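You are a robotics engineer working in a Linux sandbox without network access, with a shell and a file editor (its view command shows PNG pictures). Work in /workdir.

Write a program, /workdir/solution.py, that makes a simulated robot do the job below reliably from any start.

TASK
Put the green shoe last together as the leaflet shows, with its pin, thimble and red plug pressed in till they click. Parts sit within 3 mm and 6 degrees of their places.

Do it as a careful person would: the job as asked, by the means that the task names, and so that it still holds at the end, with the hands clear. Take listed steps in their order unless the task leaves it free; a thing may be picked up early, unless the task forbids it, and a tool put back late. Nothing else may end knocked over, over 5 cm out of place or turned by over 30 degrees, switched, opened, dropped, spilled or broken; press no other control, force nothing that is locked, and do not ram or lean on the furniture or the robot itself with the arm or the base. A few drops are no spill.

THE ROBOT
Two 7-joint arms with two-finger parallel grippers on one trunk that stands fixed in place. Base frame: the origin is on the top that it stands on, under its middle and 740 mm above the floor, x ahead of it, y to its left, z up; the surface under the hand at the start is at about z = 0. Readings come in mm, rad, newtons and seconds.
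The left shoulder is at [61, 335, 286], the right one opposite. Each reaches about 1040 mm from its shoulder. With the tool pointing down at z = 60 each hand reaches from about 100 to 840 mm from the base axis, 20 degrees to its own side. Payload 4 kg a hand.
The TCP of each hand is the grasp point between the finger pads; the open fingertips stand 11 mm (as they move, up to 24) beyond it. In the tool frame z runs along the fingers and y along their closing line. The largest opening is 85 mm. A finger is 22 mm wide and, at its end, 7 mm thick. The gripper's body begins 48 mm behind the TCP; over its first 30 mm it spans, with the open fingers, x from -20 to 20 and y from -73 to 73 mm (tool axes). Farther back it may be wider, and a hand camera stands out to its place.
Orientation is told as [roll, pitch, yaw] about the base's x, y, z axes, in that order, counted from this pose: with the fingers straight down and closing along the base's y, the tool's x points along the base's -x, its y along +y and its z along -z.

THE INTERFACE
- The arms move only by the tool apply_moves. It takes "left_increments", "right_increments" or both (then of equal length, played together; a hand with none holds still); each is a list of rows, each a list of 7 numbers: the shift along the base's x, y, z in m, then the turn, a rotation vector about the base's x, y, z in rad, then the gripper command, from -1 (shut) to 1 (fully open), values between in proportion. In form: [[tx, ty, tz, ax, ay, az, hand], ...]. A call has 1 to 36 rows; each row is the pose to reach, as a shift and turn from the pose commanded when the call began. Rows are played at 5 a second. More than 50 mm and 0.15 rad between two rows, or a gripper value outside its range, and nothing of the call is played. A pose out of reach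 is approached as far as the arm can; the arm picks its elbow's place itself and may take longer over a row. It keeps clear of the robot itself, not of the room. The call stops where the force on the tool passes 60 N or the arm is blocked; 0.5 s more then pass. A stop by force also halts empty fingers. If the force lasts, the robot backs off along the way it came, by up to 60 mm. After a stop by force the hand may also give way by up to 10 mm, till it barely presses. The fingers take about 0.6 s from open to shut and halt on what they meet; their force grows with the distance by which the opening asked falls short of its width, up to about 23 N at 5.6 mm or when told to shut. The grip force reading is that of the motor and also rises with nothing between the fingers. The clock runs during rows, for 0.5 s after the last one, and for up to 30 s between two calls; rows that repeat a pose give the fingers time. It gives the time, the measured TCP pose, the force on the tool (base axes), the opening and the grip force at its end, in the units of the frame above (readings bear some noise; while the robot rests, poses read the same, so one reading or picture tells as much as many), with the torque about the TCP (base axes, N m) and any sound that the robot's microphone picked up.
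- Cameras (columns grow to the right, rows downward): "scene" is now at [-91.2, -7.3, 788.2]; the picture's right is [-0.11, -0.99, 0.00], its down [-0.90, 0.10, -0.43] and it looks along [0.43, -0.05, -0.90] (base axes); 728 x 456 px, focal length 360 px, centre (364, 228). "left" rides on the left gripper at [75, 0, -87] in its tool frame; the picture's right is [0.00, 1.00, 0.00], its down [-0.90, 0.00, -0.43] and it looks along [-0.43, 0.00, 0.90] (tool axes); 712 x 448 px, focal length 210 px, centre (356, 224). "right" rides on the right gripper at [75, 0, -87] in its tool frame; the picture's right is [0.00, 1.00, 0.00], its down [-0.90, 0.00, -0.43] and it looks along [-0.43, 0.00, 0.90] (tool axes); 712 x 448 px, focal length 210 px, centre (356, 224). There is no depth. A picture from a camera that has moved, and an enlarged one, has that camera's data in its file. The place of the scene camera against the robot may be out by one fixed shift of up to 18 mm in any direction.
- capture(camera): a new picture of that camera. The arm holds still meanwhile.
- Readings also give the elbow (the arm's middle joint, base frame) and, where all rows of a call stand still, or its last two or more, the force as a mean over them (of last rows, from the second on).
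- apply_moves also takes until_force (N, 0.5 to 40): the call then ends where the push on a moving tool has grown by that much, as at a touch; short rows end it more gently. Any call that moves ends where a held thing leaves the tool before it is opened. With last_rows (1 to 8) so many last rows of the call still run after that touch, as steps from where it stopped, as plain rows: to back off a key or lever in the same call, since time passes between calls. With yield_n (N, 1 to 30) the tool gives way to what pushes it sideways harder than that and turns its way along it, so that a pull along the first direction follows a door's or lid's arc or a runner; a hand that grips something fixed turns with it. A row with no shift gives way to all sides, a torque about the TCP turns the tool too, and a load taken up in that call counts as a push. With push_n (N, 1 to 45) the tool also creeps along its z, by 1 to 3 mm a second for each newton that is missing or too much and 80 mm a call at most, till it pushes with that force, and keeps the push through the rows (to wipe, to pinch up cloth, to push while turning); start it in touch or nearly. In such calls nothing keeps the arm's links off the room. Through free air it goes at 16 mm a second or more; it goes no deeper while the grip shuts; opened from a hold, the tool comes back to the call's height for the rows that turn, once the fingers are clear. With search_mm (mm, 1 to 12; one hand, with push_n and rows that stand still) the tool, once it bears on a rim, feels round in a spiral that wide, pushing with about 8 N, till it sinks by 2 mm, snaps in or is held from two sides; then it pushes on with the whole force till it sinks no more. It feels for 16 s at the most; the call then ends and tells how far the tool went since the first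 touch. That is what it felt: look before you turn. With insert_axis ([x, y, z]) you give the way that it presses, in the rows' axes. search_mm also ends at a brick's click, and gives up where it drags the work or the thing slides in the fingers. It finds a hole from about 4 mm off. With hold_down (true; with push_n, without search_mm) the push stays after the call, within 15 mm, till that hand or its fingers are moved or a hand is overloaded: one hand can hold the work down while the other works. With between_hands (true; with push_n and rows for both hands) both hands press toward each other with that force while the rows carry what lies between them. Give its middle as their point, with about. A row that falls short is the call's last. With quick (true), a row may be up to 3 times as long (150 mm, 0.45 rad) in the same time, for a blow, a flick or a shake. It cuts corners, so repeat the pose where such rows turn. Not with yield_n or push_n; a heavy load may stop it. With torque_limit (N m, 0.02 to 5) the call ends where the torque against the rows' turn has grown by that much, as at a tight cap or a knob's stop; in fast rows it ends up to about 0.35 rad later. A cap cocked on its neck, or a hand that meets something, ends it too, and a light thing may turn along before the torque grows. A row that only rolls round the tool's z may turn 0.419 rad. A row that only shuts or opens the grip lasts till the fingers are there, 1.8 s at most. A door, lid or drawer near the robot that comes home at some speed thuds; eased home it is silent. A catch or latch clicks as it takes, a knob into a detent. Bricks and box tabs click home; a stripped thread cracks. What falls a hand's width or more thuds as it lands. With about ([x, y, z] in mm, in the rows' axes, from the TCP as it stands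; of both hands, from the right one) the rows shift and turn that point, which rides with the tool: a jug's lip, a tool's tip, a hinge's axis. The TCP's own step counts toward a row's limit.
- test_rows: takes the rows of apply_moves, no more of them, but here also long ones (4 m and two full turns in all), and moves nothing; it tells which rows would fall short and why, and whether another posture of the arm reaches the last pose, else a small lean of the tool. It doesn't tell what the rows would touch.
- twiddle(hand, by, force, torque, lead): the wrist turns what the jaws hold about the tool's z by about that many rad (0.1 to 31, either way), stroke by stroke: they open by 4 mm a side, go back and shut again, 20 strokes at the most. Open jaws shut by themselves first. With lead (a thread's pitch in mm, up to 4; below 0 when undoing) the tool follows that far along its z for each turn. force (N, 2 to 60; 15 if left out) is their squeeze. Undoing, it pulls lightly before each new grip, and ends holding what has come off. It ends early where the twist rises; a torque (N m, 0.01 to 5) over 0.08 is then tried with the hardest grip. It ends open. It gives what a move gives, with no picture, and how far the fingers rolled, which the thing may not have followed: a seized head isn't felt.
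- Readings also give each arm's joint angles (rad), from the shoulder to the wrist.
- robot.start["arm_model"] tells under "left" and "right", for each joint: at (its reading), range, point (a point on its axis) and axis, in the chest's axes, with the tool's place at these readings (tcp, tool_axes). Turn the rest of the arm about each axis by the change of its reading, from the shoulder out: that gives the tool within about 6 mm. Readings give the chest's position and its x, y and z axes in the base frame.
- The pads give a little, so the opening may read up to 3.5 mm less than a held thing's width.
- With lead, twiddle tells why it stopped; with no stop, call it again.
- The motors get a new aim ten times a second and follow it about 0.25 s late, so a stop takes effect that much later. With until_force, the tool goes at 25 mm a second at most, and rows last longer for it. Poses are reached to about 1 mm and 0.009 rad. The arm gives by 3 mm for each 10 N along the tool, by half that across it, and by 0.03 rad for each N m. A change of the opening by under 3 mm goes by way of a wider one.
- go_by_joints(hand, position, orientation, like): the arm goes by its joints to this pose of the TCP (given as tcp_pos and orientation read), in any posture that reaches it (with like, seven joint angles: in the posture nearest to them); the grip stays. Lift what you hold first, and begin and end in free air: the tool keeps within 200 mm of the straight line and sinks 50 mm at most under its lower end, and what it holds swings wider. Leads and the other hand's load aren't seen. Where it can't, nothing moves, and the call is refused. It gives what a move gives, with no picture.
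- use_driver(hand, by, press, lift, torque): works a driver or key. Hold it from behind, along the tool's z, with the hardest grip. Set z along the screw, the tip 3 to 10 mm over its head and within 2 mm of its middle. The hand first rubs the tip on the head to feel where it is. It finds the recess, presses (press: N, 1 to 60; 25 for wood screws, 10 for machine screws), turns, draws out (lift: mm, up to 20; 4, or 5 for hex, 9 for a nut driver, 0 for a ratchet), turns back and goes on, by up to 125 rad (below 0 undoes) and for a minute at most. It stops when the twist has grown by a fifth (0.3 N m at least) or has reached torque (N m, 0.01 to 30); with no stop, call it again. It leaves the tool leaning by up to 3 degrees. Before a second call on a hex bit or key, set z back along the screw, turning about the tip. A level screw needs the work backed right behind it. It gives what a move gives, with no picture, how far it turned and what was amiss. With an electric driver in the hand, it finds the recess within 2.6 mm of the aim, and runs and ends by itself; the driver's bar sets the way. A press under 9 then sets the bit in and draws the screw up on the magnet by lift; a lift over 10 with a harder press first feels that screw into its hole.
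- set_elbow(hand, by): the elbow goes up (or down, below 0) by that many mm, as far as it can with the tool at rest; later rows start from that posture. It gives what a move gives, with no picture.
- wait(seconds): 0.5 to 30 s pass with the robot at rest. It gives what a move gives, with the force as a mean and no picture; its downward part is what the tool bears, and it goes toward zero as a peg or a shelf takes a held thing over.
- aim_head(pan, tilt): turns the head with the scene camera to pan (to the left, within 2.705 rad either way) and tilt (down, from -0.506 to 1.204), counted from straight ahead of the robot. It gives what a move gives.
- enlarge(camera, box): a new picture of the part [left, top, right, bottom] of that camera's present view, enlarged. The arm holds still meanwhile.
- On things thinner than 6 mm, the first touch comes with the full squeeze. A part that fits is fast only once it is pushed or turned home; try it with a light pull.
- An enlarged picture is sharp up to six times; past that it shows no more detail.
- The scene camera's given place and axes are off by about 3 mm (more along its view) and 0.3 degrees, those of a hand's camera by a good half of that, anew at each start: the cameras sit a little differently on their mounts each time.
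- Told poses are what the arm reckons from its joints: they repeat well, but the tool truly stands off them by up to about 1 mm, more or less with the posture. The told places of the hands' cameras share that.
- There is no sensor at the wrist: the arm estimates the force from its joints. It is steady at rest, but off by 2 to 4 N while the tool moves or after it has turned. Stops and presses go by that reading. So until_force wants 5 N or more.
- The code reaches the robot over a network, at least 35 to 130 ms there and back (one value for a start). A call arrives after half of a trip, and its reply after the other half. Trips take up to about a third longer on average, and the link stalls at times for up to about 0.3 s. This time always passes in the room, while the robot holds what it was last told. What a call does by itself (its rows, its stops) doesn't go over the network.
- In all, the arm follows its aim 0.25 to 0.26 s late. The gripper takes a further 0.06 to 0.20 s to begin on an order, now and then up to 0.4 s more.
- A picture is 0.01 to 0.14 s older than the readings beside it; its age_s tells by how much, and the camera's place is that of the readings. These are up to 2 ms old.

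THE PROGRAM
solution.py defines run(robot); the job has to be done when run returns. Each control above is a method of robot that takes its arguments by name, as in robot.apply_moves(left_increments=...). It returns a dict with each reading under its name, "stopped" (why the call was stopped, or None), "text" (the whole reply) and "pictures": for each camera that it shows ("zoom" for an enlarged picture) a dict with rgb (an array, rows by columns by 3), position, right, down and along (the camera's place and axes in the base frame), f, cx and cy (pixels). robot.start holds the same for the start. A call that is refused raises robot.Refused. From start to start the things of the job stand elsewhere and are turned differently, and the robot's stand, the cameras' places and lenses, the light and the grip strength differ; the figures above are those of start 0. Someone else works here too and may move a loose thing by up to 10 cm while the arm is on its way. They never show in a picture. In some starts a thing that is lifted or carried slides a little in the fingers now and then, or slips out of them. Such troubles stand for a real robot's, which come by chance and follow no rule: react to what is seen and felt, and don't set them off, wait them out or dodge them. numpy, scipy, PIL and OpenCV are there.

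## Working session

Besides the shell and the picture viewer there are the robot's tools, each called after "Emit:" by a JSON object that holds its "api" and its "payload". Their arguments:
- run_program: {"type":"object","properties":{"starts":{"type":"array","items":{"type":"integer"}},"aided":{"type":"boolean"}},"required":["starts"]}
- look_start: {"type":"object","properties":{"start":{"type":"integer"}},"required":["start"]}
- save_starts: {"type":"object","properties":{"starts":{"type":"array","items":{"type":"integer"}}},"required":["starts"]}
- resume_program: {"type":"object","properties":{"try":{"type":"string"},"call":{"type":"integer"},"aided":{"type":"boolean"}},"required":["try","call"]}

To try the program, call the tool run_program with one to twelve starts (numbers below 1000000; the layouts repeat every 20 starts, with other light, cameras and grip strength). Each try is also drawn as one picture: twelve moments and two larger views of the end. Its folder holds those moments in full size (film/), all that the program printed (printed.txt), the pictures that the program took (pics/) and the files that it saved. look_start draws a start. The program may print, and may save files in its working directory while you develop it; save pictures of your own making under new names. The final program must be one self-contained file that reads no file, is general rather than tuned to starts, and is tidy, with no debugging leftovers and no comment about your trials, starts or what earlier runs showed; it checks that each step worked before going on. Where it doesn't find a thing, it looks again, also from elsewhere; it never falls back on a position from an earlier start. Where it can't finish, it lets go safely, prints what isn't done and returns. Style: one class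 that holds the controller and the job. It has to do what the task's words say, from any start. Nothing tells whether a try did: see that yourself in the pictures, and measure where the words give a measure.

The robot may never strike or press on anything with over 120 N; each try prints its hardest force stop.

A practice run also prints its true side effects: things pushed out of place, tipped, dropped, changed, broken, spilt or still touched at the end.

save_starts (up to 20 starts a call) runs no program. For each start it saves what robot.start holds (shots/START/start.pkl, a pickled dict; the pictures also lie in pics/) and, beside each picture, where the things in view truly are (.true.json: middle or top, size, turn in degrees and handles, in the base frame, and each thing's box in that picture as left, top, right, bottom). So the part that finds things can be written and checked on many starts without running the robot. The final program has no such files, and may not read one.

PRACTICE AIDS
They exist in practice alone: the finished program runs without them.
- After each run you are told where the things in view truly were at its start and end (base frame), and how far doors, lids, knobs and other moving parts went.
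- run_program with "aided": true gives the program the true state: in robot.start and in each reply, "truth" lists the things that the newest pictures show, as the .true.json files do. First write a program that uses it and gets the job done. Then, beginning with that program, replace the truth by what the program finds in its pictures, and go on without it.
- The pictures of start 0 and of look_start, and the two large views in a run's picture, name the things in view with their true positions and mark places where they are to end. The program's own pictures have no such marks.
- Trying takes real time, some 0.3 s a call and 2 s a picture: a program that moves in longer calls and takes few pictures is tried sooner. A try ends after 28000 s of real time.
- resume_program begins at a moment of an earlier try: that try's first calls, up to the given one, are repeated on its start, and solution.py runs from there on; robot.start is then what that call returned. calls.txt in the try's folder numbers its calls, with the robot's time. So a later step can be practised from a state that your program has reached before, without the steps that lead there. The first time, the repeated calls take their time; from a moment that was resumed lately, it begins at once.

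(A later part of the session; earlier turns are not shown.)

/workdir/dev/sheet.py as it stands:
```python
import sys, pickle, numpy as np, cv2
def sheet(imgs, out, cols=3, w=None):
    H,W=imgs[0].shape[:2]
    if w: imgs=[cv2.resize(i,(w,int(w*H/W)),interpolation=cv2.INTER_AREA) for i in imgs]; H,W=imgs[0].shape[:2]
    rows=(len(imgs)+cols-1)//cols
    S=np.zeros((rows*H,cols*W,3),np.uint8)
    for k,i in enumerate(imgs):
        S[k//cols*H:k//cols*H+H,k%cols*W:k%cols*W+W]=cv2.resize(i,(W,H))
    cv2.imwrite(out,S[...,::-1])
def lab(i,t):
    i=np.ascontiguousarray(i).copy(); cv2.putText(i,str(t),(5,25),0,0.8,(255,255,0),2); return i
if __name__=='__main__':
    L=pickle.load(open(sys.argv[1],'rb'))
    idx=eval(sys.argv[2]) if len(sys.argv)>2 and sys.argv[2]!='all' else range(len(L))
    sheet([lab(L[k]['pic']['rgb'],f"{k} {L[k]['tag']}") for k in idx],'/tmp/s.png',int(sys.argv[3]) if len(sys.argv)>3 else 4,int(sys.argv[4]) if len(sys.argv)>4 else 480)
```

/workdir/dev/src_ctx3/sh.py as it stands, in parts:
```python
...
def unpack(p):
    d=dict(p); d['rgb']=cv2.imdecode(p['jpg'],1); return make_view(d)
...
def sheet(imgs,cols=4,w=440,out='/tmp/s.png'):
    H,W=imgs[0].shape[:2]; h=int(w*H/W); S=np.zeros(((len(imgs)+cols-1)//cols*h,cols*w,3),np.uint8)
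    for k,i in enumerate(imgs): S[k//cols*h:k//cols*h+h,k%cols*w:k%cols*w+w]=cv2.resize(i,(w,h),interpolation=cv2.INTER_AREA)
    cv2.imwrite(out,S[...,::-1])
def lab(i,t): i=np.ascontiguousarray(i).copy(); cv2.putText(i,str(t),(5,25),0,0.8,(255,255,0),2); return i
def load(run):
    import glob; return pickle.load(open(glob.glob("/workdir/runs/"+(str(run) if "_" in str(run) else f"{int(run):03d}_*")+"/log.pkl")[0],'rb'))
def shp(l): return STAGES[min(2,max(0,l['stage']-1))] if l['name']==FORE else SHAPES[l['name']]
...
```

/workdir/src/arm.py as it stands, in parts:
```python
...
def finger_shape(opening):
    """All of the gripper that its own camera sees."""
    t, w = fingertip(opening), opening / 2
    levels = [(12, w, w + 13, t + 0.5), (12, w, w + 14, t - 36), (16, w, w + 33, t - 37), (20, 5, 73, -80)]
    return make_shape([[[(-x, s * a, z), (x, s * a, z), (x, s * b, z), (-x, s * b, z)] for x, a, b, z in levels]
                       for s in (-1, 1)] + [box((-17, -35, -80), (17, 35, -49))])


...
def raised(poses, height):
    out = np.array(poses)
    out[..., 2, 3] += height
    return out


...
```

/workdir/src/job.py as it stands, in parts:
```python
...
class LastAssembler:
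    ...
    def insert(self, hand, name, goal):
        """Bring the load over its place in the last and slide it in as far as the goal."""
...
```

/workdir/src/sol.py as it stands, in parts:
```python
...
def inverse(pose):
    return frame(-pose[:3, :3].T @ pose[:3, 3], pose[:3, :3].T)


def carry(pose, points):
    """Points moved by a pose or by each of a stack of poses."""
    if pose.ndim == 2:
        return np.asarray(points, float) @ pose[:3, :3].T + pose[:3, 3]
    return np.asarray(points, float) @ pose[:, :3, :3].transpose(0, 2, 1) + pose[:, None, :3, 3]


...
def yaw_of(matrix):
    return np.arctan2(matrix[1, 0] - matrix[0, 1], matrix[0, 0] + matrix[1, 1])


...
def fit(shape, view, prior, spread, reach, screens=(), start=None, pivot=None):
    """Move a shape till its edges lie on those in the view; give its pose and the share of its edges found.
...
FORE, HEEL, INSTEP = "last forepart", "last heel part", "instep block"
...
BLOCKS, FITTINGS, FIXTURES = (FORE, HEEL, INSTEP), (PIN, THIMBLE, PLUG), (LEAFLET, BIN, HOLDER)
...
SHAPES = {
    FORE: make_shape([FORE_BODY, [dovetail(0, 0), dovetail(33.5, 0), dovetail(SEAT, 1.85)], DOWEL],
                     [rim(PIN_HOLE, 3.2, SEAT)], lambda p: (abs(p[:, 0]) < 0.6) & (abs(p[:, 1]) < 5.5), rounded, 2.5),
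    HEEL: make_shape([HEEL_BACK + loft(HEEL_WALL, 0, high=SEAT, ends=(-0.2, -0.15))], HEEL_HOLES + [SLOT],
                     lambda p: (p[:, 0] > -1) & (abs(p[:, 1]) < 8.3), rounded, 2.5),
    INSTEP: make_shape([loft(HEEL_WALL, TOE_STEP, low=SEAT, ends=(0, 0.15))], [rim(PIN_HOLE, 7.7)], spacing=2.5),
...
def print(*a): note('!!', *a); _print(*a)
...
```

```bash
cd /workdir/runs; cut -c1-150 012_start40/trace.txt | grep -v " find \| pair "
```

```text
  [12] calibrate left [np.float32(1.0), 0.14, 0.34, 2.29] F [0.7, 1.4, -1.9]
  [15] calibrate right [np.float32(0.99875844), 0.77, 1.18, -2.12] F [-5.7, -1.3, 0.4]
scene error [ -1.8  -1.  -12.5]
  err leaflet [ 0.8 -4.1 -0. ]
  err parts bin [ 4.  -2.2  0. ]
  err last forepart [-0.4 -2.1  0. ]
  err last heel part [-1.4 -0.   0. ]
  err instep block [-0.9 -0.1  0. ]
  err fittings holder [ 0.6 -0.3  0. ]
  err lock pin [-0.4 -0.4  0. ]
  err steel thimble [-0.3 -1.   0. ]
  err size plug [-0.2 -1.1  0. ]
  [44] stand left [10.66, 6.79] F [0.9, 1.0, -1.5]
[44] t=26.4 GRASP last forepart left [228. -87.  20.] tilt 0.0 twist [1.6] cpu 0.3
  [48/16] measure l last fore 0.87 moved [ 0.8  1.7 -0. ] [ 0.  0. -0.] at [ 187.7 -110.6    0. ]
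  [50/17] measure l last fore 0.03 moved [ 0.3 -0.9 -0. ] [-0.   0.   0.4] at [ 188.3 -111.8    0. ]
!! Trying again: the last forepart is not where it was seen.
  [62] stand left [10.74, 6.71] F [2.5, -0.7, -1.2]
[62] t=67.5 GRASP last forepart left [293. -96.  20.] tilt 0.0 twist [1.36] cpu 0.2
  [65/21] measure l last fore 0.88 moved [ 0.6  1.1 -0. ] [ 0.   0.  -0.3] at [ 248.9 -114.3    0. ]
  [67/22] measure l last fore 0.91 moved [-0.2  0.1 -0. ] [ 0.  0. -0.] at [ 248.7 -114.2    0. ]
  [71/23] load l last fore 0.93 moved [-0.   0.6  0.1] [ 0.1 -0.7 -0.2] at [ 248.8 -113.2   -0.5]
  [79/24] load l last fore 0.92 moved [1.  0.5 0.5] [ 0.5 -0.6 -0.1] at [261.6 -89.4  31.4]
[90] t=113.4 GRASP last heel part left [262. 113.  45.] tilt 15.0 twist [2.65] cpu 0.1
  [92/26] measure l last heel 0.93 moved [ 1.6  0.4 -0. ] [-0.   0.  -0.5] at [283.3 181.6   0. ]
  [94/27] measure l last heel 0.94 moved [0.1 0.1 0. ] [-0.  0.  0.] at [283.4 181.8   0. ]
  [98/28] load l last heel 0.97 moved [0.1 0.2 0.2] [ 0.6  0.  -0. ] at [283.7 182.3   0.7]
  [108/29] load l last heel 0.91 moved [ 1.5 -0.   0.9] [ 0.7 -0.4  0.2] at [261.6 -89.9  62.1]
  [109/30] measure l last fore 0.96 moved [ 0.  -0.5 -0. ] [-0.   0.  -0.1] at [260.3 -90.9   0.2]
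  [110/31] measure l last fore 0.92 moved [ 0.1 -0.1  0. ] [0.  0.  0.2] at [260.2 -90.9   0.2]
  [113/32] load l last heel 0.93 moved [ 0.1  0.  -0.5] [-0.   0.2  0. ] at [259.5 -90.6  38.9]
  [116/33] load l last heel 0.92 moved [0.1 0.  0.2] [0.  0.3 0.3] at [260.2 -91.1  31.5]
  [116] slide left ['last heel part', (0, 0), True, 0.52, 0.28] F [-1.6, 0.4, -3.4]
  [118/34] load l last heel 0.93 moved [-0.2  0.1  0.1] [-0.3 -0.3 -0.4] at [260.7 -91.6   1. ]
  [118] slide left ['last heel part', (0, 0), True, 0.68, 2.26] F [-0.3, -1.5, 2.1]
  [122/35] measure l last fore 0.95 moved [0.7 0.3 0. ] [ 0.  -0.  -0.2] at [261.1 -90.6   0.2]
  [123/36] inspect l last heel 0.90 moved [ 0.1 -0.1  0.6] [ 0.1 -0.1  0. ] at [261.2 -90.6   0.7]
[129] t=165.8 GRASP instep block right [ 75. 146.  25.] tilt -0.0 twist [1.75] cpu 0.1
  [132/38] measure r instep bl 0.90 moved [-0.   1.2 -0. ] [-0.  -0.   0.3] at [ 82.6 148.8 -36. ]
  [134/39] measure r instep bl 0.86 moved [0.4 0.4 0. ] [-0. -0.  0.] at [ 83.  149.2 -36. ]
  [138/40] load r instep bl 0.90 moved [-0.9  0.1  1.3] [-0.6 -0.1 -0.4] at [ 82.1 148.7 -34.7]
  [144/41] load r instep bl 0.85 moved [-1.1  0.2  0.2] [-0.2 -0.1 -0.1] at [259.7 -90.7  62.4]
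  [145/42] measure r last fore 0.94 moved [-1.4  0.2 -0. ] [-0.   0.   0.1] at [259.7 -90.4   0.2]
  [146/43] measure r last fore 0.97 moved [ 0.  0. -0.] [-0.  0.  0.] at [259.7 -90.4   0.2]
  [150/44] load r instep bl 0.79 moved [ 0.1 -0.1  0. ] [0.  0.1 0. ] at [259.9 -90.6  12.1]
  [152/45] load r instep bl 0.74 moved [ 0.1 -0.1  0.3] [0.1 0.2 0. ] at [259.7 -90.2   4.6]
  [152] slide right ['instep block', (0, 0), True, 0.37, 0.33] F [-0.3, 0.5, -1.4]
  [154/46] load r instep bl 0.74 moved [ 0.3  0.1 -0.4] [-0.4  0.7  0.2] at [259.3 -89.9   1.3]
  [154] slide right ['instep block', (0, 0), True, 1.03, 2.57] F [-0.1, -2.4, 8.4]
  [156/47] load r instep bl 0.74 moved [-0.1 -0.  -0.1] [ 0.2 -0.  -0.3] at [259.9 -90.   11.8]
  [159/48] load r instep bl 0.74 moved [-0.1  0.1  0.1] [-0.1 -0.4  0.2] at [260.2 -90.4   4.6]
  [159] slide right ['instep block', (0, 0), True, 0.5, 0.33] F [0.3, 0.2, -0.6]
  [161/49] load r instep bl 0.78 moved [-0.   0.1  0.1] [-0.3  0.2  0.1] at [260.  -89.9   1.4]
  [161] slide right ['instep block', (0, 0), True, 0.37, 2.69] F [-0.9, -1.3, 4.8]
  [163/50] load r instep bl 0.76 moved [ 0.1 -0.2 -0.3] [ 0.3  0.1 -0.4] at [258.8 -90.5  12. ]
  [166/51] load r instep bl 0.77 moved [0.3 0.8 0.5] [-2.7  1.8 -0.1] at [258.2 -93.3   6. ]
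  [166] slide right ['instep block', (0.9, 0), True, 2.67, 1.72] F [-1.1, 0.1, 2.5]
  [168/52] load r instep bl 0.78 moved [-0.   0.1 -0.5] [-0.2  0.5 -0.1] at [259.1 -91.    1.3]
  [168] slide right ['instep block', (0.9, 0), True, 0.86, 2.57] F [0.5, 0.2, 6.4]
  [170/53] load r instep bl 0.80 moved [-0.  -0.   0.6] [-0.1 -0.2 -0.3] at [260.3 -89.9  13.2]
  [173/54] load r instep bl 0.66 moved [ 0.3 -0.1 -0.5] [0.5 0.8 0.4] at [259.3 -89.4   3.7]
  [173] slide right ['instep block', (-0.9, 0), True, 1.07, -0.54] F [-0.7, -0.5, -0.2]
  [175/55] load r instep bl 0.79 moved [-0.2  0.2  0.1] [-0.6 -0.3 -0.3] at [260.4 -89.8   1.7]
  [175] slide right ['instep block', (-0.9, 0), True, 0.66, 2.94] F [-0.6, -1.1, 5.9]
  [177/56] load r instep bl 0.81 moved [-0.  -0.  -0.1] [-0.1 -0.3 -0.2] at [260.4 -91.1  12.6]
  [179/57] load r instep bl 0.70 moved [ 0.2 -0.1  0. ] [0.4 0.7 0.2] at [259.8 -90.4   4.4]
  [179] slide right ['instep block', (0, 0.8), True, 0.49, 0.19] F [-0.4, 1.1, -0.2]
  [181/58] load r instep bl 0.79 moved [-0.1  0.3  0.1] [-0.8 -0.   0. ] at [260.2 -90.8   1.8]
  [181] slide right ['instep block', (0, 0.8), True, 0.7, 3.07] F [-0.4, -2.3, 7.6]
  [183/59] load r instep bl 0.79 moved [ 0.  -0.2 -0. ] [ 0.4 -0.2 -0.2] at [259.  -90.1  12.1]
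  [186/60] load r instep bl 0.69 moved [ 0.1 -0.1 -0. ] [0.2 0.1 0.3] at [258.8 -89.9   4.3]
  [186] slide right ['instep block', (0, -0.8), True, 0.31, 0.06] F [-0.1, -0.6, -0.6]
  [188/61] load r instep bl 0.70 moved [0.1 0.  0.2] [-0.1  0.2  0.1] at [258.8 -89.7   1.7]
  [188] slide right ['instep block', (0, -0.8), True, 0.39, 2.95] F [-0.6, -0.2, 5.4]
  [190/62] load r instep bl 0.80 moved [-0.2  0.  -0. ] [-0.1 -0.5 -0.4] at [259.5 -92.1  12.6]
  [193/63] load r instep bl 0.70 moved [ 0.3  0.8 -0.4] [-3.4  1.2 -0.1] at [257.9 -93.9   3.6]
  [193] slide right ['instep block', (1.7, 0), True, 3.39, -0.63] F [0.0, 1.3, -1.0]
  [195/64] load r instep bl 0.77 moved [-0.2  0.1 -0.6] [-0.4 -0.  -0.4] at [258.5 -92.2   1.4]
  [195] slide right ['instep block', (1.7, 0), True, 0.93, 2.62] F [0.0, -0.1, 7.2]
  [197/65] load r instep bl 0.78 moved [ 0.1 -0.1  0. ] [0.1 0.1 0. ] at [260.4 -88.8  12.6]
  [199/66] load r instep bl 0.73 moved [ 0.  -0.   0.3] [0.2 0.1 0.2] at [260.1 -88.5   5. ]
  [199] slide right ['instep block', (-1.7, 0), True, 0.47, 0.76] F [-0.3, -0.5, 0.8]
  [201/67] load r instep bl 0.69 moved [ 0.2  0.1 -0.4] [-0.3  0.6  0.1] at [259.7 -88.6   1.3]
  [201] slide right ['instep block', (-1.7, 0), True, 0.97, 2.57] F [-0.1, -2.5, 7.4]
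  [203/68] load r instep bl 0.79 moved [-0.4  0.1 -0.5] [-0.2 -1.3 -0.4] at [261.1 -92.   12.3]
  [206/69] load r instep bl 0.75 moved [0.5 0.7 0.9] [-3.1  1.7 -0.1] at [259.2 -93.7   6.4]
  [206] slide right ['instep block', (1, 1), True, 3.27, 2.12] F [-0.5, 0.1, 4.4]
  [208/70] load r instep bl 0.76 moved [ 0.2 -0.3 -1. ] [0.5 1.  0.2] at [259.4 -91.5   1.2]
  [208] slide right ['instep block', (1, 1), True, 1.45, 2.43] F [-0.3, 0.0, 9.4]
  [212/71] measure r last fore 0.86 moved [ 1.1  0.1 -0. ] [-0.   0.  -0.1] at [260.8 -90.3   0.2]
  [213/72] inspect r instep bl 0.63 moved [ 0.3 -0.1  2.3] [0.3 0.4 0.7] at [260.6 -90.    2.5]
  [216] press right ['instep block', 5, 0.72] F [-2.5, -3.0, 14.7]
  [219/73] measure r last fore 0.85 moved [ 0. -0. -0.] [-0.  0.  0.] at [260.8 -90.3   0.2]
  [220/74] inspect r instep bl 0.65 moved [ 0.3 -0.1  1.7] [-0.7  1.1  0.7] at [260.  -91.2   1.8]
[226] t=284.3 GRASP lock pin right [211.  10.  51.] tilt -0.0 twist [0.65] cpu 0.5
  [229/76] measure r lock pin 0.77 moved [0.2 1.6 0. ] [-0.  -0.  -7.5] at [210.7  11.2   0. ]
  [231/77] measure r lock pin 0.88 moved [ 0.3 -0.3  0. ] [-0.  -0.  -0.6] at [211.   10.9   0. ]
  [235/78] load r lock pin 0.88 moved [-0.1 -0.4  0. ] [-0.   0.7 -0.2] at [211.   10.6   0. ]
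  [238/79] load r lock pin 0.95 moved [-0.1  0.1 -0.2] [-0.   0.1 -0. ] at [ 240.4 -126.6   85.7]
  [239/80] measure r last fore 0.83 moved [ 0.3  0.6 -0. ] [-0.   0.   0.1] at [261.1 -89.7   0.2]
  [240/81] measure r last fore 0.74 moved [-0.6 -2.  -0. ] [ 0.   0.  -0.6] at [260.6 -91.6   0.2]
  [243/82] load r lock pin 0.92 moved [ 0.  -0.1  0.6] [-0.3  0.1 -0.1] at [ 249.7 -110.3   49.1]
  [246/83] load r lock pin 0.94 moved [-0.4 -0.3 -0.2] [-1.1  1.4  0.4] at [ 249.4 -110.    40.4]
  [246] slide right ['lock pin', (0, 0), True, 0.99, 0.23] F [1.2, -0.3, 2.8]
  [248/84] load r lock pin 0.97 moved [ 0.2 -0.   0. ] [-0.4 -1.3  0.7] at [ 250.3 -110.2   36. ]
  [248] slide right ['lock pin', (0, 0), True, 0.62, 0.85] F [-0.9, -0.6, 1.7]
  [253/85] measure r last fore 0.91 moved [-0.1 -0.1 -0. ] [-0.   0.   0.4] at [260.4 -91.8   0.2]
  [254/86] inspect r lock pin 1.00 moved [-0.2 -0.2 11.4] [ 0.5 -0.5  0. ] at [ 249.7 -110.1   35.6]
   >> 257 apply_moves ['heard: snap'] STOPPED: None w 85.0 0.0
  [257] press right ['lock pin', 5, -0.48] F [-2.5, -1.0, 11.0]
  [260/87] measure r last fore 0.91 moved [ 0.1  0.2 -0. ] [-0.  0.  0.] at [260.5 -91.6   0.2]
  [261/88] inspect r lock pin 1.00 moved [-0.1 -0.2 -0.3] [ 0.7 -0.5  0. ] at [ 249.9 -109.8   23.9]
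[267] t=333.5 GRASP steel thimble right [ 347. -136.   50.] tilt -0.0 twist [-0.06] cpu 0.5
  [270/90] measure r steel thi 0.87 moved [0.1 1.2 0. ] [ -0.   -0.  -10.3] at [ 346.9 -134.8    0. ]
  [272/91] measure r steel thi 0.92 moved [-0.2 -0.2  0. ] [-0.  -0.   1.1] at [ 346.7 -135.1    0. ]
  [276/92] load r steel thi 0.93 moved [-0.3  0.3  0. ] [0.6 0.2 0.7] at [ 346.5 -135.     0. ]
  [281/93] load r steel thi 0.94 moved [ 0.1  0.1 -0.1] [ 0.2 -0.   0.6] at [294.3 -43.1  98.6]
  [282/94] measure r last fore 0.93 moved [ 0.1  0.8 -0. ] [-0.   0.   0.1] at [260.6 -90.8   0.2]
  [283/95] measure r last fore 0.98 moved [ 0.7  1.  -0. ] [0. 0. 0.] at [261.3 -89.8   0.2]
  [286/96] load r steel thi 0.94 moved [-0.2  0.1  0.2] [-0.   0.1 -0.6] at [305.5 -23.4  81.3]
  [289/97] load r steel thi 0.97 moved [-0.1 -0.2 -0.2] [-0.7  0.4  0. ] at [305.8 -24.3  73.4]
  [289] slide right ['steel thimble', (0, 0), True, 0.54, -0.04] F [-0.7, 0.1, 0.9]
  [291/98] load r steel thi 0.95 moved [ 0.  -0.   0.4] [ 0.2 -0.  -0.3] at [305.8 -24.1  53.6]
  [291] slide right ['steel thimble', (0, 0), True, 0.47, 0.2] F [0.5, 0.3, -1.9]
  [295/99] measure r last fore 0.79 moved [-0.7 -1.2 -0. ] [-0.   0.  -0.1] at [260.6 -91.    0.2]
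  [296/100] inspect r steel thi 0.93 moved [ 0.   0.1 -0.6] [-0.5  0.4 -0. ] at [305.2 -24.9  47.8]
   >> 299 apply_moves ['heard: snap'] STOPPED: None w 85.0 0.0
  [299] press right ['steel thimble', 5, -0.41] F [-1.9, -2.0, 6.2]
  [302/101] measure r last fore 0.78 moved [-0.3 -0.2 -0. ] [-0.  0.  0.] at [260.2 -91.2   0.2]
  [303/102] inspect r steel thi 0.93 moved [ 0.1  0.  -1.5] [-0.4  0.4  0. ] at [304.9 -25.1  46.9]
[308] t=379.9 GRASP size plug right [ 335. -263.   49.] tilt -15.0 twist [-0.03] cpu 0.2
  [310/104] measure r size plug 0.95 moved [ 0.4  1.  -0. ] [-0.   0.   1.7] at [ 335.3 -262.1   16. ]
  [311/105] measure r fittings  0.83 moved [-0.   0.2  0. ] [-0.  -0.  -0.1] at [ 326.5 -260.1    0. ]
  [313/106] measure r size plug 0.97 moved [0.1 0.1 0. ] [-0.   0.  -1.2] at [ 335.4 -262.    16. ]
  [317/107] load r size plug 0.99 moved [-0.6 -0.2  0. ] [-0.2 -0.   1.3] at [ 334.8 -262.2   16. ]
  [320/108] load r size plug 1.00 moved [-0.3  0.3 -0.4] [0.  0.3 5.2] at [277.5 -64.4 116.4]
  [321/109] measure r last fore 0.81 moved [ 1.2  1.4 -0. ] [-0.   0.   0.1] at [261.5 -89.8   0.2]
  [322/110] measure r last fore 0.78 moved [ 0.1  0.3 -0. ] [-0.  0. -0.] at [261.6 -89.6   0.2]
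  [325/111] load r size plug 0.99 moved [ 0.2 -0.2  0.5] [ 0.  -0.3 -2.5] at [292.2 -48.8  81.5]
  [328/112] load r size plug 0.99 moved [-0.1  0.1 -0.2] [0.6 0.9 0.1] at [291.9 -49.1  74.7]
  [328] slide right ['size plug', (0, 0), True, 0.39, 1.29] F [-0.5, -0.8, 4.0]
  [330/113] load r size plug 1.00 moved [-0.1  0.  -0.3] [-0.3  0.1  1. ] at [291.8 -49.1  74.3]
  [330] slide right ['size plug', (0, 0), True, 0.42, 1.45] F [-0.9, -0.7, 2.8]
  [334/114] measure r last fore 0.75 moved [-1.1 -1.1 -0. ] [-0.  0.  0.] at [260.4 -90.6   0.2]
  [335/115] inspect r size plug 0.94 moved [-0.1  0.2  5.8] [-0.9  0.1 -0. ] at [291.3 -49.9  73.7]
   >> 338 apply_moves ['heard: snap'] STOPPED: None w 85.0 0.0
  [338] press right ['size plug', 5, -0.45] F [0.4, -1.9, 8.8]
  [341/116] measure r last fore 0.78 moved [ 0.  -0.2 -0. ] [-0.  0. -0.] at [260.5 -90.8   0.2]
  [342/117] inspect r size plug 0.93 moved [ 0.1  0.2 -1.1] [-1.   0.6  0. ] at [291.5 -50.1  66.7]
!! The shoe last is put together.
!! DONE 5 t 423.5 calls 344 cpu 59
```

```bash
cd /workdir/runs; grep "inspect\|press" 012_start45/trace.txt | cut -c1-130 | head -5; cd ../src; python3 sh.py 012_start40 "[22,27,36,41,72,80]" 3 620
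```

```text
  [84/23] inspect l last heel 0.19 moved [ 0.   0.  -0.9] [-0.  -0.2  0.1] at [171.1 -62.2  -1. ]
  [388/142] inspect l last heel 0.91 moved [0.6 0.  2.5] [-0.2  0.5  0.2] at [167.9 -65.3   3. ]
  [391] press left ['last heel part', 5, -0.05] F [-2.7, 1.8, 10.9]
  [395/144] inspect l last heel 0.89 moved [0.6 0.1 2.1] [-0.3  0.5  0.2] at [168.1 -65.4   2.7]
  [398] press left ['last heel part', 5, -0.25] F [-2.2, 0.2, 12.1]
```

View /tmp/s.png

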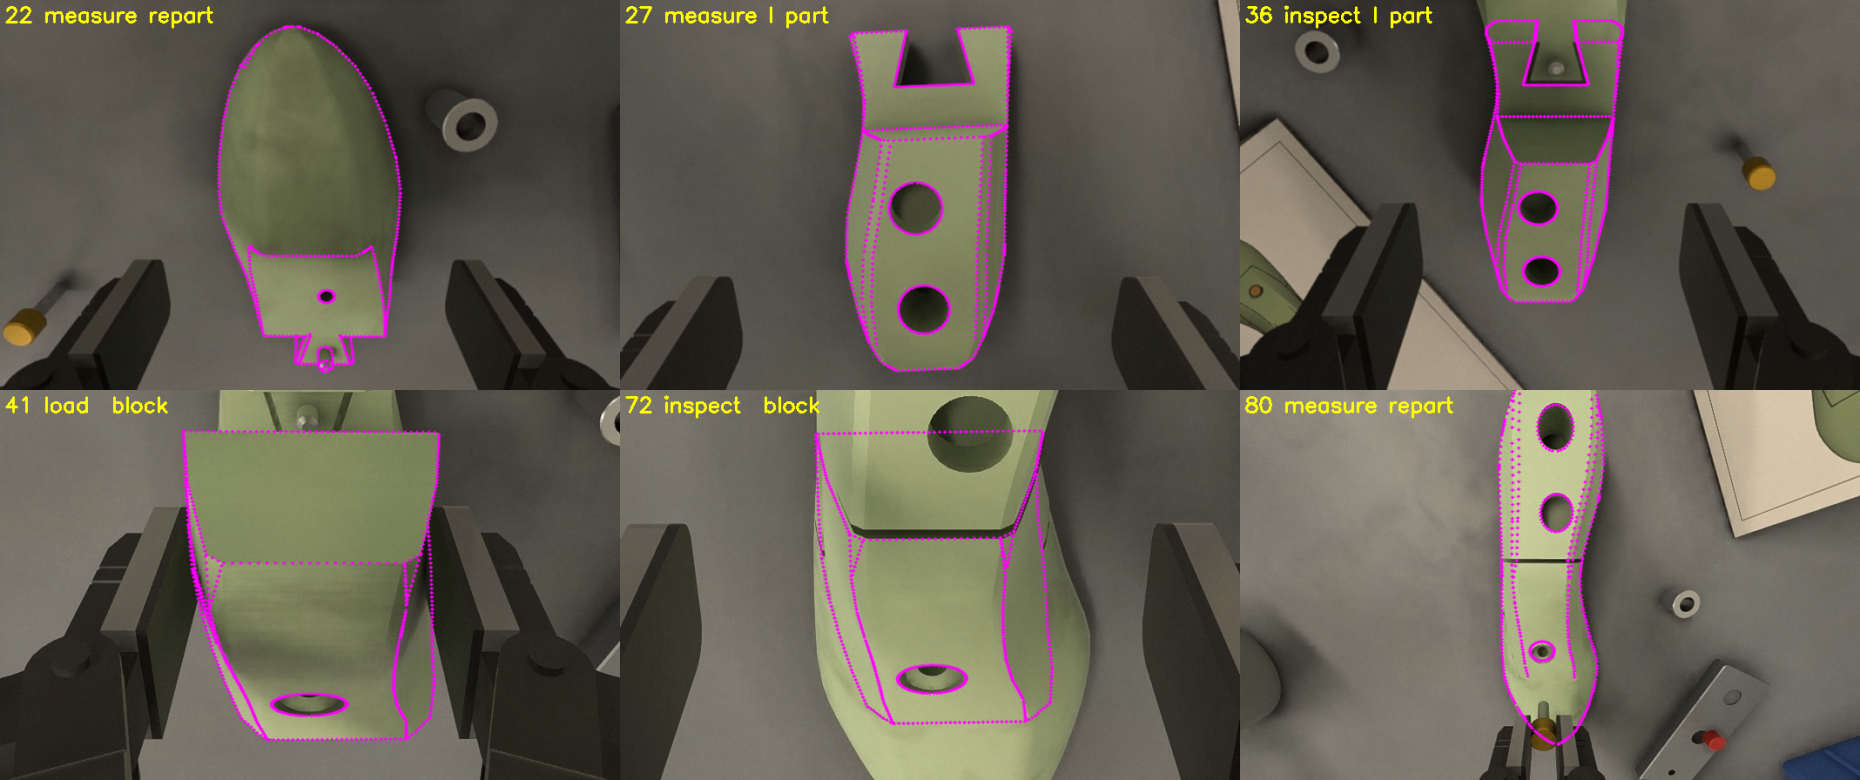

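```bash
cd /workdir/src; cat > t4.py <<'E'
from sh import *
import builtins; print=builtins.print
for run in ('012_start40','012_start45'):
    L=load(run); print(run)
    for k,l in enumerate(L):
        if l['tag'].startswith('measure') and (k<75 or run[-1]=='0'):
            v=unpack(l['pic']); S=shp(l); sc=[(finger_shape(l['w']),l['tool'])]
            T,sh=fit(S,v,l['T'],(5,5,10,1e-4,1e-4,.1),2,sc)
            if sh>.7:
                m=carry(T,S.middle); d=v.eye[2]-m[2]; dz=(T-l['T'])[2,3]
                print(k,l['hand'][0],l['name'][:9],l['stage'],f'{sh:.2f} h {d:.0f} dz {dz:.2f} {100*dz/d:.2f}%')
E
python3 t4.py | column -c 200
```

```text
bash: column: command not found
Exception ignored on flushing sys.stdout:
BrokenPipeError: [Errno 32] Broken pipe
```

```bash
cd /workdir/dev; ls; cat fitmodel.py | head -90
```

```text
base.py
cal0.py
cams0.pkl
e1.py
e2.py
e3.py
e4.py
e5.py
e6.py
fit.pkl
fitmodel.py
geo.py
hull.py
hull_block.npz
hull_lpart.npz
hull_repart.npz
j5.py
model.py
parts.py
rect2.py
rv.py
sheet.py
src_ctx3
views.pkl
import pickle, sys, os, time
from model import *
from sheet import *
def load():
    D=[e for e in pickle.load(open('views.pkl','rb')) if e['tag'] in OFF]
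    for e in D:
        e['view']=View(e['pic']); e['told']=e['view'].pose.copy(); e['T']=frame(*e['pose']); e['obj']=(e['run'],e['tag']); e['cam']=(e['run'],e['hand'])
    return D
def setcam(e,c):
    c=c+e.get('dv',0)
    R=e['T'][:3,:3]; e['view'].pose=frame(e['told'][:3,3]+R@c[:3],rot(R@c[3:])@e['told'][:3,:3])
def overlay(v,S,T,sp=0.8):
    im=v.rgb.copy(); P,_,rim=S.contour(carry(inverse(T),v.eye),sp)
    for (x,y),r in zip(v.pixels(carry(T,P)),rim): cv2.circle(im,(int((x-.5)*8),int((y-.5)*8)),5,(255,0,0) if r else (0,0,255),-1,cv2.LINE_AA,3)
    return im
if __name__=='__main__':
    D=load()
    if os.path.exists('fit.pkl'): table,p,cams,objs=pickle.load(open('fit.pkl','rb'))
    else:
        table=table0(); p=dict(P0); cams=pickle.load(open('cams0.pkl','rb'))
        for k in cams: cams[k]=cams[k].copy(); cams[k][2]+=1.1 if k[1]=='left' else -1.0
        objs={e['obj']:frame([*e['truth']['centre'][:2],0],np.radians(e['truth']['yaw']))@frame(OFF[e['tag']]) for e in D}
    for k in P0: p.setdefault(k,P0[k])
    keys=list(P0); ck=list(cams); ok=list(objs); T0=table0(); nt=table[:,1:].size; ns=nt+len(keys); N=ns+6*len(ck)+3*len(ok)+len(ck)*0
    def unpack(x):
        t=table.copy(); t[:,1:]=x[:nt].reshape(len(t),-1); return t,dict(zip(keys,x[nt:]))
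    import geo
    class Pts:
        def __init__(s,solids,lines=(),hidden=None,smooth=None): s.points=np.vstack([np.reshape(r,(-1,3)) for r in solids]+[np.array(l,float) for l in lines])
    import model
    for reach in eval(sys.argv[1]):
        x=np.r_[table[:,1:].ravel(),[p[k] for k in keys]]; S=build(table,p)
        model.Shape=Pts; JV={t:np.zeros((len(S[t].points),3,ns),'f4') for t in S}
        for k in range(ns):
            y=x.copy(); y[k]+=0.01; S2=build(*unpack(y))
            for t in S: JV[t][:,:,k]=(S2[t].points-S[t].points)/0.01
        model.Shape=geo.Shape
        A=np.zeros((N,N)); g=np.zeros(N); allr=[]
        for e in D:
            v=e['view']; setcam(e,cams[e['cam']]); T=objs[e['obj']]; s=S[e['tag']]
            P,Dr,rim=s.contour(carry(inverse(T),v.eye),1.5); ed,sh=s.debug; W=carry(T,P)
            n,st=v.match(W,Dr@T[:3,:3].T,reach); r=np.sum(n*(W-v.eye),1)
            dark=v.sample(cv2.erode(cv2.GaussianBlur(v.rgb[...,1],(0,0),1),np.ones((9,9))),v.pixels(W)[None])[0]<30
            w=st/(1+(r/(0.3*reach))**2)**2*np.where(dark&~(s.drawn.any()&~rim),0.3,1)
            J=np.zeros((len(r),N)); nl=n@T[:3,:3]
            J[:,:ns]=np.einsum('ia,iak->ik',nl*(1-sh[:,None]),JV[e['tag']][ed[:,0]])+np.einsum('ia,iak->ik',nl*sh[:,None],JV[e['tag']][ed[:,1]])
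            k=ns+6*ck.index(e['cam']); R=e['T'][:3,:3]
            J[:,k:k+3]=-n@R; J[:,k+3:k+6]=np.cross(n,W-v.eye)@R
            k=ns+6*len(ck)+3*ok.index(e['obj']); J[:,k:k+2]=n[:,:2]; J[:,k+2]=np.cross(W-T[:3,3],n)[:,2]
            k=ns+6*ck.index(e['cam']); Jv=J[:,k:k+6]; dv=e.get('dv',np.zeros(6)); pv=np.array([.4,.4,.4,.001,.001,.001])**-2*0.3
            Avv=Jv.T@(Jv*w[:,None])+np.diag(pv); Axv=J.T@(Jv*w[:,None]); gv=Jv.T@(w*r)+pv*dv; Ai=np.linalg.inv(Avv); e['back']=(Ai,Axv,gv)
            A+=J.T@(J*w[:,None])-Axv@Ai@Axv.T; g+=J.T@(w*r)-Axv@Ai@gv; allr.append(r[st>0.5]); e['med']=np.median(abs(r[st>0.5]))
        def prior(rows,vals,w):
            global A,g
            A+=w*rows.T@rows; g+=w*rows.T@vals
        I=np.eye(N); tb=I[:nt].reshape(len(table),-1,N); xs=table[:,0]
        d=(table-T0)[:,1:]
        for i in range(1,len(table)-1):
            a=(xs[i+1]-xs[i])/(xs[i+1]-xs[i-1])
            prior(tb[i]-a*tb[i-1]-(1-a)*tb[i+1],d[i]-a*d[i-1]-(1-a)*d[i+1],1.0)
        for k in range(3,9): prior(tb[:,k]-.5*tb[:,k-1]-.5*tb[:,k+1],d[:,k]-.5*d[:,k-1]-.5*d[:,k+1],1.0)
        prior(I[:nt],d.ravel(),0.03)
        pw=np.array([1e4 if k in('gap',) else 2.0 for k in keys]); dp=np.array([p[k]-P0[k] for k in keys])
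        prior(I[nt:ns]*np.sqrt(pw)[:,None],dp*np.sqrt(pw),1)
        for j,c in enumerate(ck):
            sc=1/np.array([1.7,1.7,1.7,.003,.003,.003]); prior(I[ns+6*j:ns+6*j+6]*sc[:,None],cams[c]*sc,1.0)
        A[np.diag_indices(N)]+=0.5
        dx=-np.linalg.solve(A,g); table,p=unpack(x+dx[:ns])
        for e in D:
            Ai,Axv,gv=e['back']; e['dv']=e.get('dv',0)-Ai@(gv+Axv.T@dx)
        table[:,3:]=np.maximum(table[:,3:],0.3)
        for j,c in enumerate(ck): cams[c]=cams[c]+dx[ns+6*j:ns+6*j+6]
        for j,o in enumerate(ok):
            q=dx[ns+6*len(ck)+3*j:][:3]; T=objs[o]; objs[o]=frame(T[:3,3]+[q[0],q[1],0],yaw_of(T)+q[2])
        r=np.concatenate(allr); print(reach,len(r),np.percentile(abs(r),[50,75,90]).round(3))
    pickle.dump((table,p,cams,objs),open('fit.pkl','wb'))
    np.set_printoptions(linewidth=200,suppress=True)
    print(table.round(1)); print({k:round(float(v),2) for k,v in p.items()})
    for c in cams: print(c,cams[c][:3].round(2),np.degrees(cams[c][3:]).round(2))
    dv=np.array([e['dv'] for e in D]); print('dv rms',dv[:,:3].std(0).round(2),np.degrees(dv[:,3:].std(0)).round(3))
    for e in sorted(D,key=lambda e:-np.linalg.norm(e['dv'][:3]))[:6]: print(e['run'],e['k'],e['hand'],e['tag'],e['dv'][:3].round(2),np.degrees(e['dv'][3:]).round(2),round(e['med'],2),e['pic']['age_s'],e['joints'])
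    S=build(table,p); ims=[]
    for t in OFF:
        E=[e for e in D if e['tag']==t]
        for e in (E[3],E[len(E)//2-1],E[-7]): ims.append(overlay(e['view'],S[t],objs[e['obj']])[:,94:634])
    sheet(ims,'/tmp/s.png',3)
```

```bash
cd /workdir/src; python3 t4.py | paste - - - 
```

```text
012_start40	16 l last fore 1 0.84 h 183 dz 1.11 0.61%	21 l last fore 1 0.85 h 183 dz 1.07 0.58%
22 l last fore 1 0.89 h 137 dz 0.72 0.53%	26 l last heel 1 0.92 h 190 dz 0.72 0.38%	27 l last heel 1 0.92 h 178 dz 0.67 0.38%
30 l last fore 1 0.77 h 188 dz 0.28 0.15%	35 l last fore 1 0.90 h 227 dz 0.31 0.14%	38 r instep bl 2 0.90 h 193 dz 1.12 0.58%
39 r instep bl 2 0.85 h 145 dz 0.96 0.66%	71 r last fore 2 0.78 h 183 dz 1.08 0.59%	73 r last fore 2 0.76 h 183 dz 1.07 0.59%
76 r lock pin 3 0.78 h 202 dz -0.38 -0.19%	77 r lock pin 3 0.89 h 145 dz 0.58 0.40%	80 r last fore 3 0.81 h 185 dz 0.95 0.51%
81 r last fore 3 0.74 h 186 dz 0.18 0.10%	85 r last fore 3 0.89 h 176 dz 1.70 0.97%	87 r last fore 3 0.89 h 176 dz 1.73 0.99%
90 r steel thi 4 0.87 h 203 dz -0.56 -0.28%	91 r steel thi 4 0.92 h 145 dz 0.37 0.26%	94 r last fore 4 0.86 h 197 dz 2.22 1.13%
95 r last fore 4 0.95 h 199 dz 0.72 0.36%	99 r last fore 4 0.79 h 207 dz 1.94 0.94%	101 r last fore 4 0.78 h 207 dz 2.13 1.03%
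104 r size plug 5 0.94 h 189 dz 1.12 0.60%	105 r fittings  5 0.75 h 207 dz -1.91 -0.92%	106 r size plug 5 0.97 h 128 dz 0.43 0.34%
109 r last fore 5 0.77 h 176 dz 0.52 0.29%	110 r last fore 5 0.80 h 176 dz 0.24 0.14%	114 r last fore 5 0.77 h 189 dz 1.79 0.95%
116 r last fore 5 0.78 h 188 dz 2.00 1.07%	012_start45	16 l last fore 1 0.98 h 183 dz 1.22 0.67%
17 l last fore 1 0.93 h 138 dz 1.62 1.17%	22 l last fore 1 0.97 h 227 dz 1.51 0.66%	26 l last heel 1 0.94 h 172 dz 1.69 0.99%
27 l last heel 1 0.93 h 160 dz 1.42 0.89%	30 l last fore 1 0.93 h 170 dz 1.24 0.73%	31 l last fore 1 0.94 h 169 dz 1.43 0.84%
66 l last heel 1 0.96 h 172 dz 1.34 0.78%	67 l last heel 1 0.94 h 160 dz 1.15 0.72%	70 l last fore 1 0.94 h 170 dz 1.37 0.81%
71 l last fore 1 0.92 h 169 dz 1.55 0.91%		
```

```bash
cd /workdir/src; cat > t5.py <<'E'
from sh import *
import builtins; print=builtins.print
def parts(run,ks=None):
    L=load(run)
    for k,l in enumerate(L):
        if l['tag']=='measure repart' and (ks is None or k in ks) and (l['stage']>1 or (k+1<len(L) and L[k+1]['tag'].startswith('insp'))):
            v=unpack(l['pic']); out={}
            n_in=l['stage']+(L[k+1]['tag'].startswith('insp'))
            names=BLOCKS[:min(3,n_in)]
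            for n in names:
                sc=[(finger_shape(l['w']),l['tool'])]+[(SHAPES[m],l['T']) for m in names if m!=n]
                out[n]=fit(SHAPES[n],v,raised(l['T'],1),(3,3,3,1e-4,1e-4,.05),2.5,sc)
            F=out[FORE][0]; cam=carry(inverse(F),v.eye).round()
            print(k,cam,f'fore z {F[2,3]:.1f} {out[FORE][1]:.2f}',*[f"| {n[:9]} {(inverse(F)@out[n][0])[:3,3].round(1)} {np.degrees(yaw_of(inverse(F)@out[n][0])):.1f} {out[n][1]:.2f}" for n in names[1:]])
if __name__=='__main__':
    for r in sys.argv[1:]: print(r); parts(r)
E
python3 t5.py 012_start40 012_start45 | head -24; python3 - <<'E'
import sys; sys.path.insert(0,'/workdir/src')
from sh import *
L=load('012_start40')
sheet([lab(unpack(L[k]['pic']).rgb,k) for k in (36,43,81,85,95,117)],3,620)
E
```

```text
012_start40
35 [ 60.   1. 249.] fore z 0.7 0.94 | last heel [0.1 0.1 0.7] -0.2 0.97
42 [-83.  -0. 210.] fore z 0.9 0.30 | last heel [0.3 0.1 0.3] 0.1 0.85
43 [-83.  -0. 210.] fore z 1.0 0.31 | last heel [-0.   0.2  0.3] 0.1 0.79
71 [-124.   -1.  222.] fore z 1.7 0.77 | last heel [-1.  -0.1 -0.7] 0.1 0.89 | instep bl [0.4 0.3 0. ] 1.3 0.67
73 [-125.    0.  222.] fore z 1.7 0.78 | last heel [-1.1  0.  -0.7] 0.1 0.88 | instep bl [0.2 0.4 0.1] 1.2 0.69
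80 [-34.  -0. 225.] fore z 1.0 0.69 | last heel [-0.9  0.2  0.1] 0.3 0.91 | instep bl [-1.   0.3  2.4] 0.1 0.61
81 [-35.  -0. 225.] fore z 0.4 0.72 | last heel [-0.3  0.2  1.8] 0.1 0.73 | instep bl [0.2 0.6 0.8] 0.1 0.60
85 [ 24.  99. 215.] fore z 1.2 0.94 | last heel [-0.9 -0.6  0.2] -0.2 0.90 | instep bl [-0.5 -0.  -0.5] -0.1 0.68
87 [ 24. 100. 215.] fore z 1.3 0.93 | last heel [-1.  -0.6 -0.1] -0.2 0.89 | instep bl [-0.4 -0.1 -0.6] -0.0 0.72
94 [-135.    6.  237.] fore z 1.2 0.94 | last heel [-2.  -0.1 -0.1] 0.3 0.92 | instep bl [-0.5 -0.  -0.3] 0.9 0.65
95 [-133.    7.  237.] fore z 1.2 0.00 | last heel [-0.3  0.  -0.2] 0.0 0.92 | instep bl [ 0.4 -0.1  0.3] 0.1 0.86
99 [-182.    7.  247.] fore z 1.5 0.83 | last heel [-1.2 -0.1 -0.8] -0.0 0.82 | instep bl [-0.6  0.3  0.1] 1.2 0.56
101 [-181.    7.  246.] fore z 1.7 0.82 | last heel [-1.3 -0.1 -0.9] 0.1 0.80 | instep bl [-0.7  0.2  0. ] 1.2 0.57
109 [-123.   31.  214.] fore z 1.2 0.73 | last heel [-0.1  0.3 -0.6] -0.4 0.87 | instep bl [ 0.9  0.7 -0.6] 0.6 0.72
110 [-123.   31.  214.] fore z 1.4 0.86 | last heel [-0.6  0.3 -0.6] -0.4 0.81 | instep bl [ 0.4  0.5 -0.9] 0.4 0.76
114 [-153.    6.  228.] fore z 1.3 0.84 | last heel [-1.4 -0.2 -0.6] 0.3 0.76 | instep bl [-0.6  0.1 -0. ] 1.2 0.64
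116 [-152.    6.  227.] fore z 1.4 0.80 | last heel [-1.6 -0.3 -0.4] 0.2 0.78 | instep bl [-0.9  0.   0.1] 1.2 0.62
012_start45
22 [-41. 103. 249.] fore z 1.6 0.96 | last heel [-0.1  0.6 -0.2] -0.2 0.50
141 [ 48.  53. 249.] fore z 2.0 0.94 | last heel [-1.1  0.  -0.6] -0.1 0.95
143 [ 48.  53. 249.] fore z 1.9 0.94 | last heel [-1.2  0.1 -0.5] -0.1 0.94
145 [ 48.  53. 248.] fore z 2.0 0.94 | last heel [-1.2  0.  -0.7] -0.1 0.95
147 [ 49.  53. 249.] fore z 1.9 0.95 | last heel [-1.2  0.  -0.6] -0.1 0.93
```

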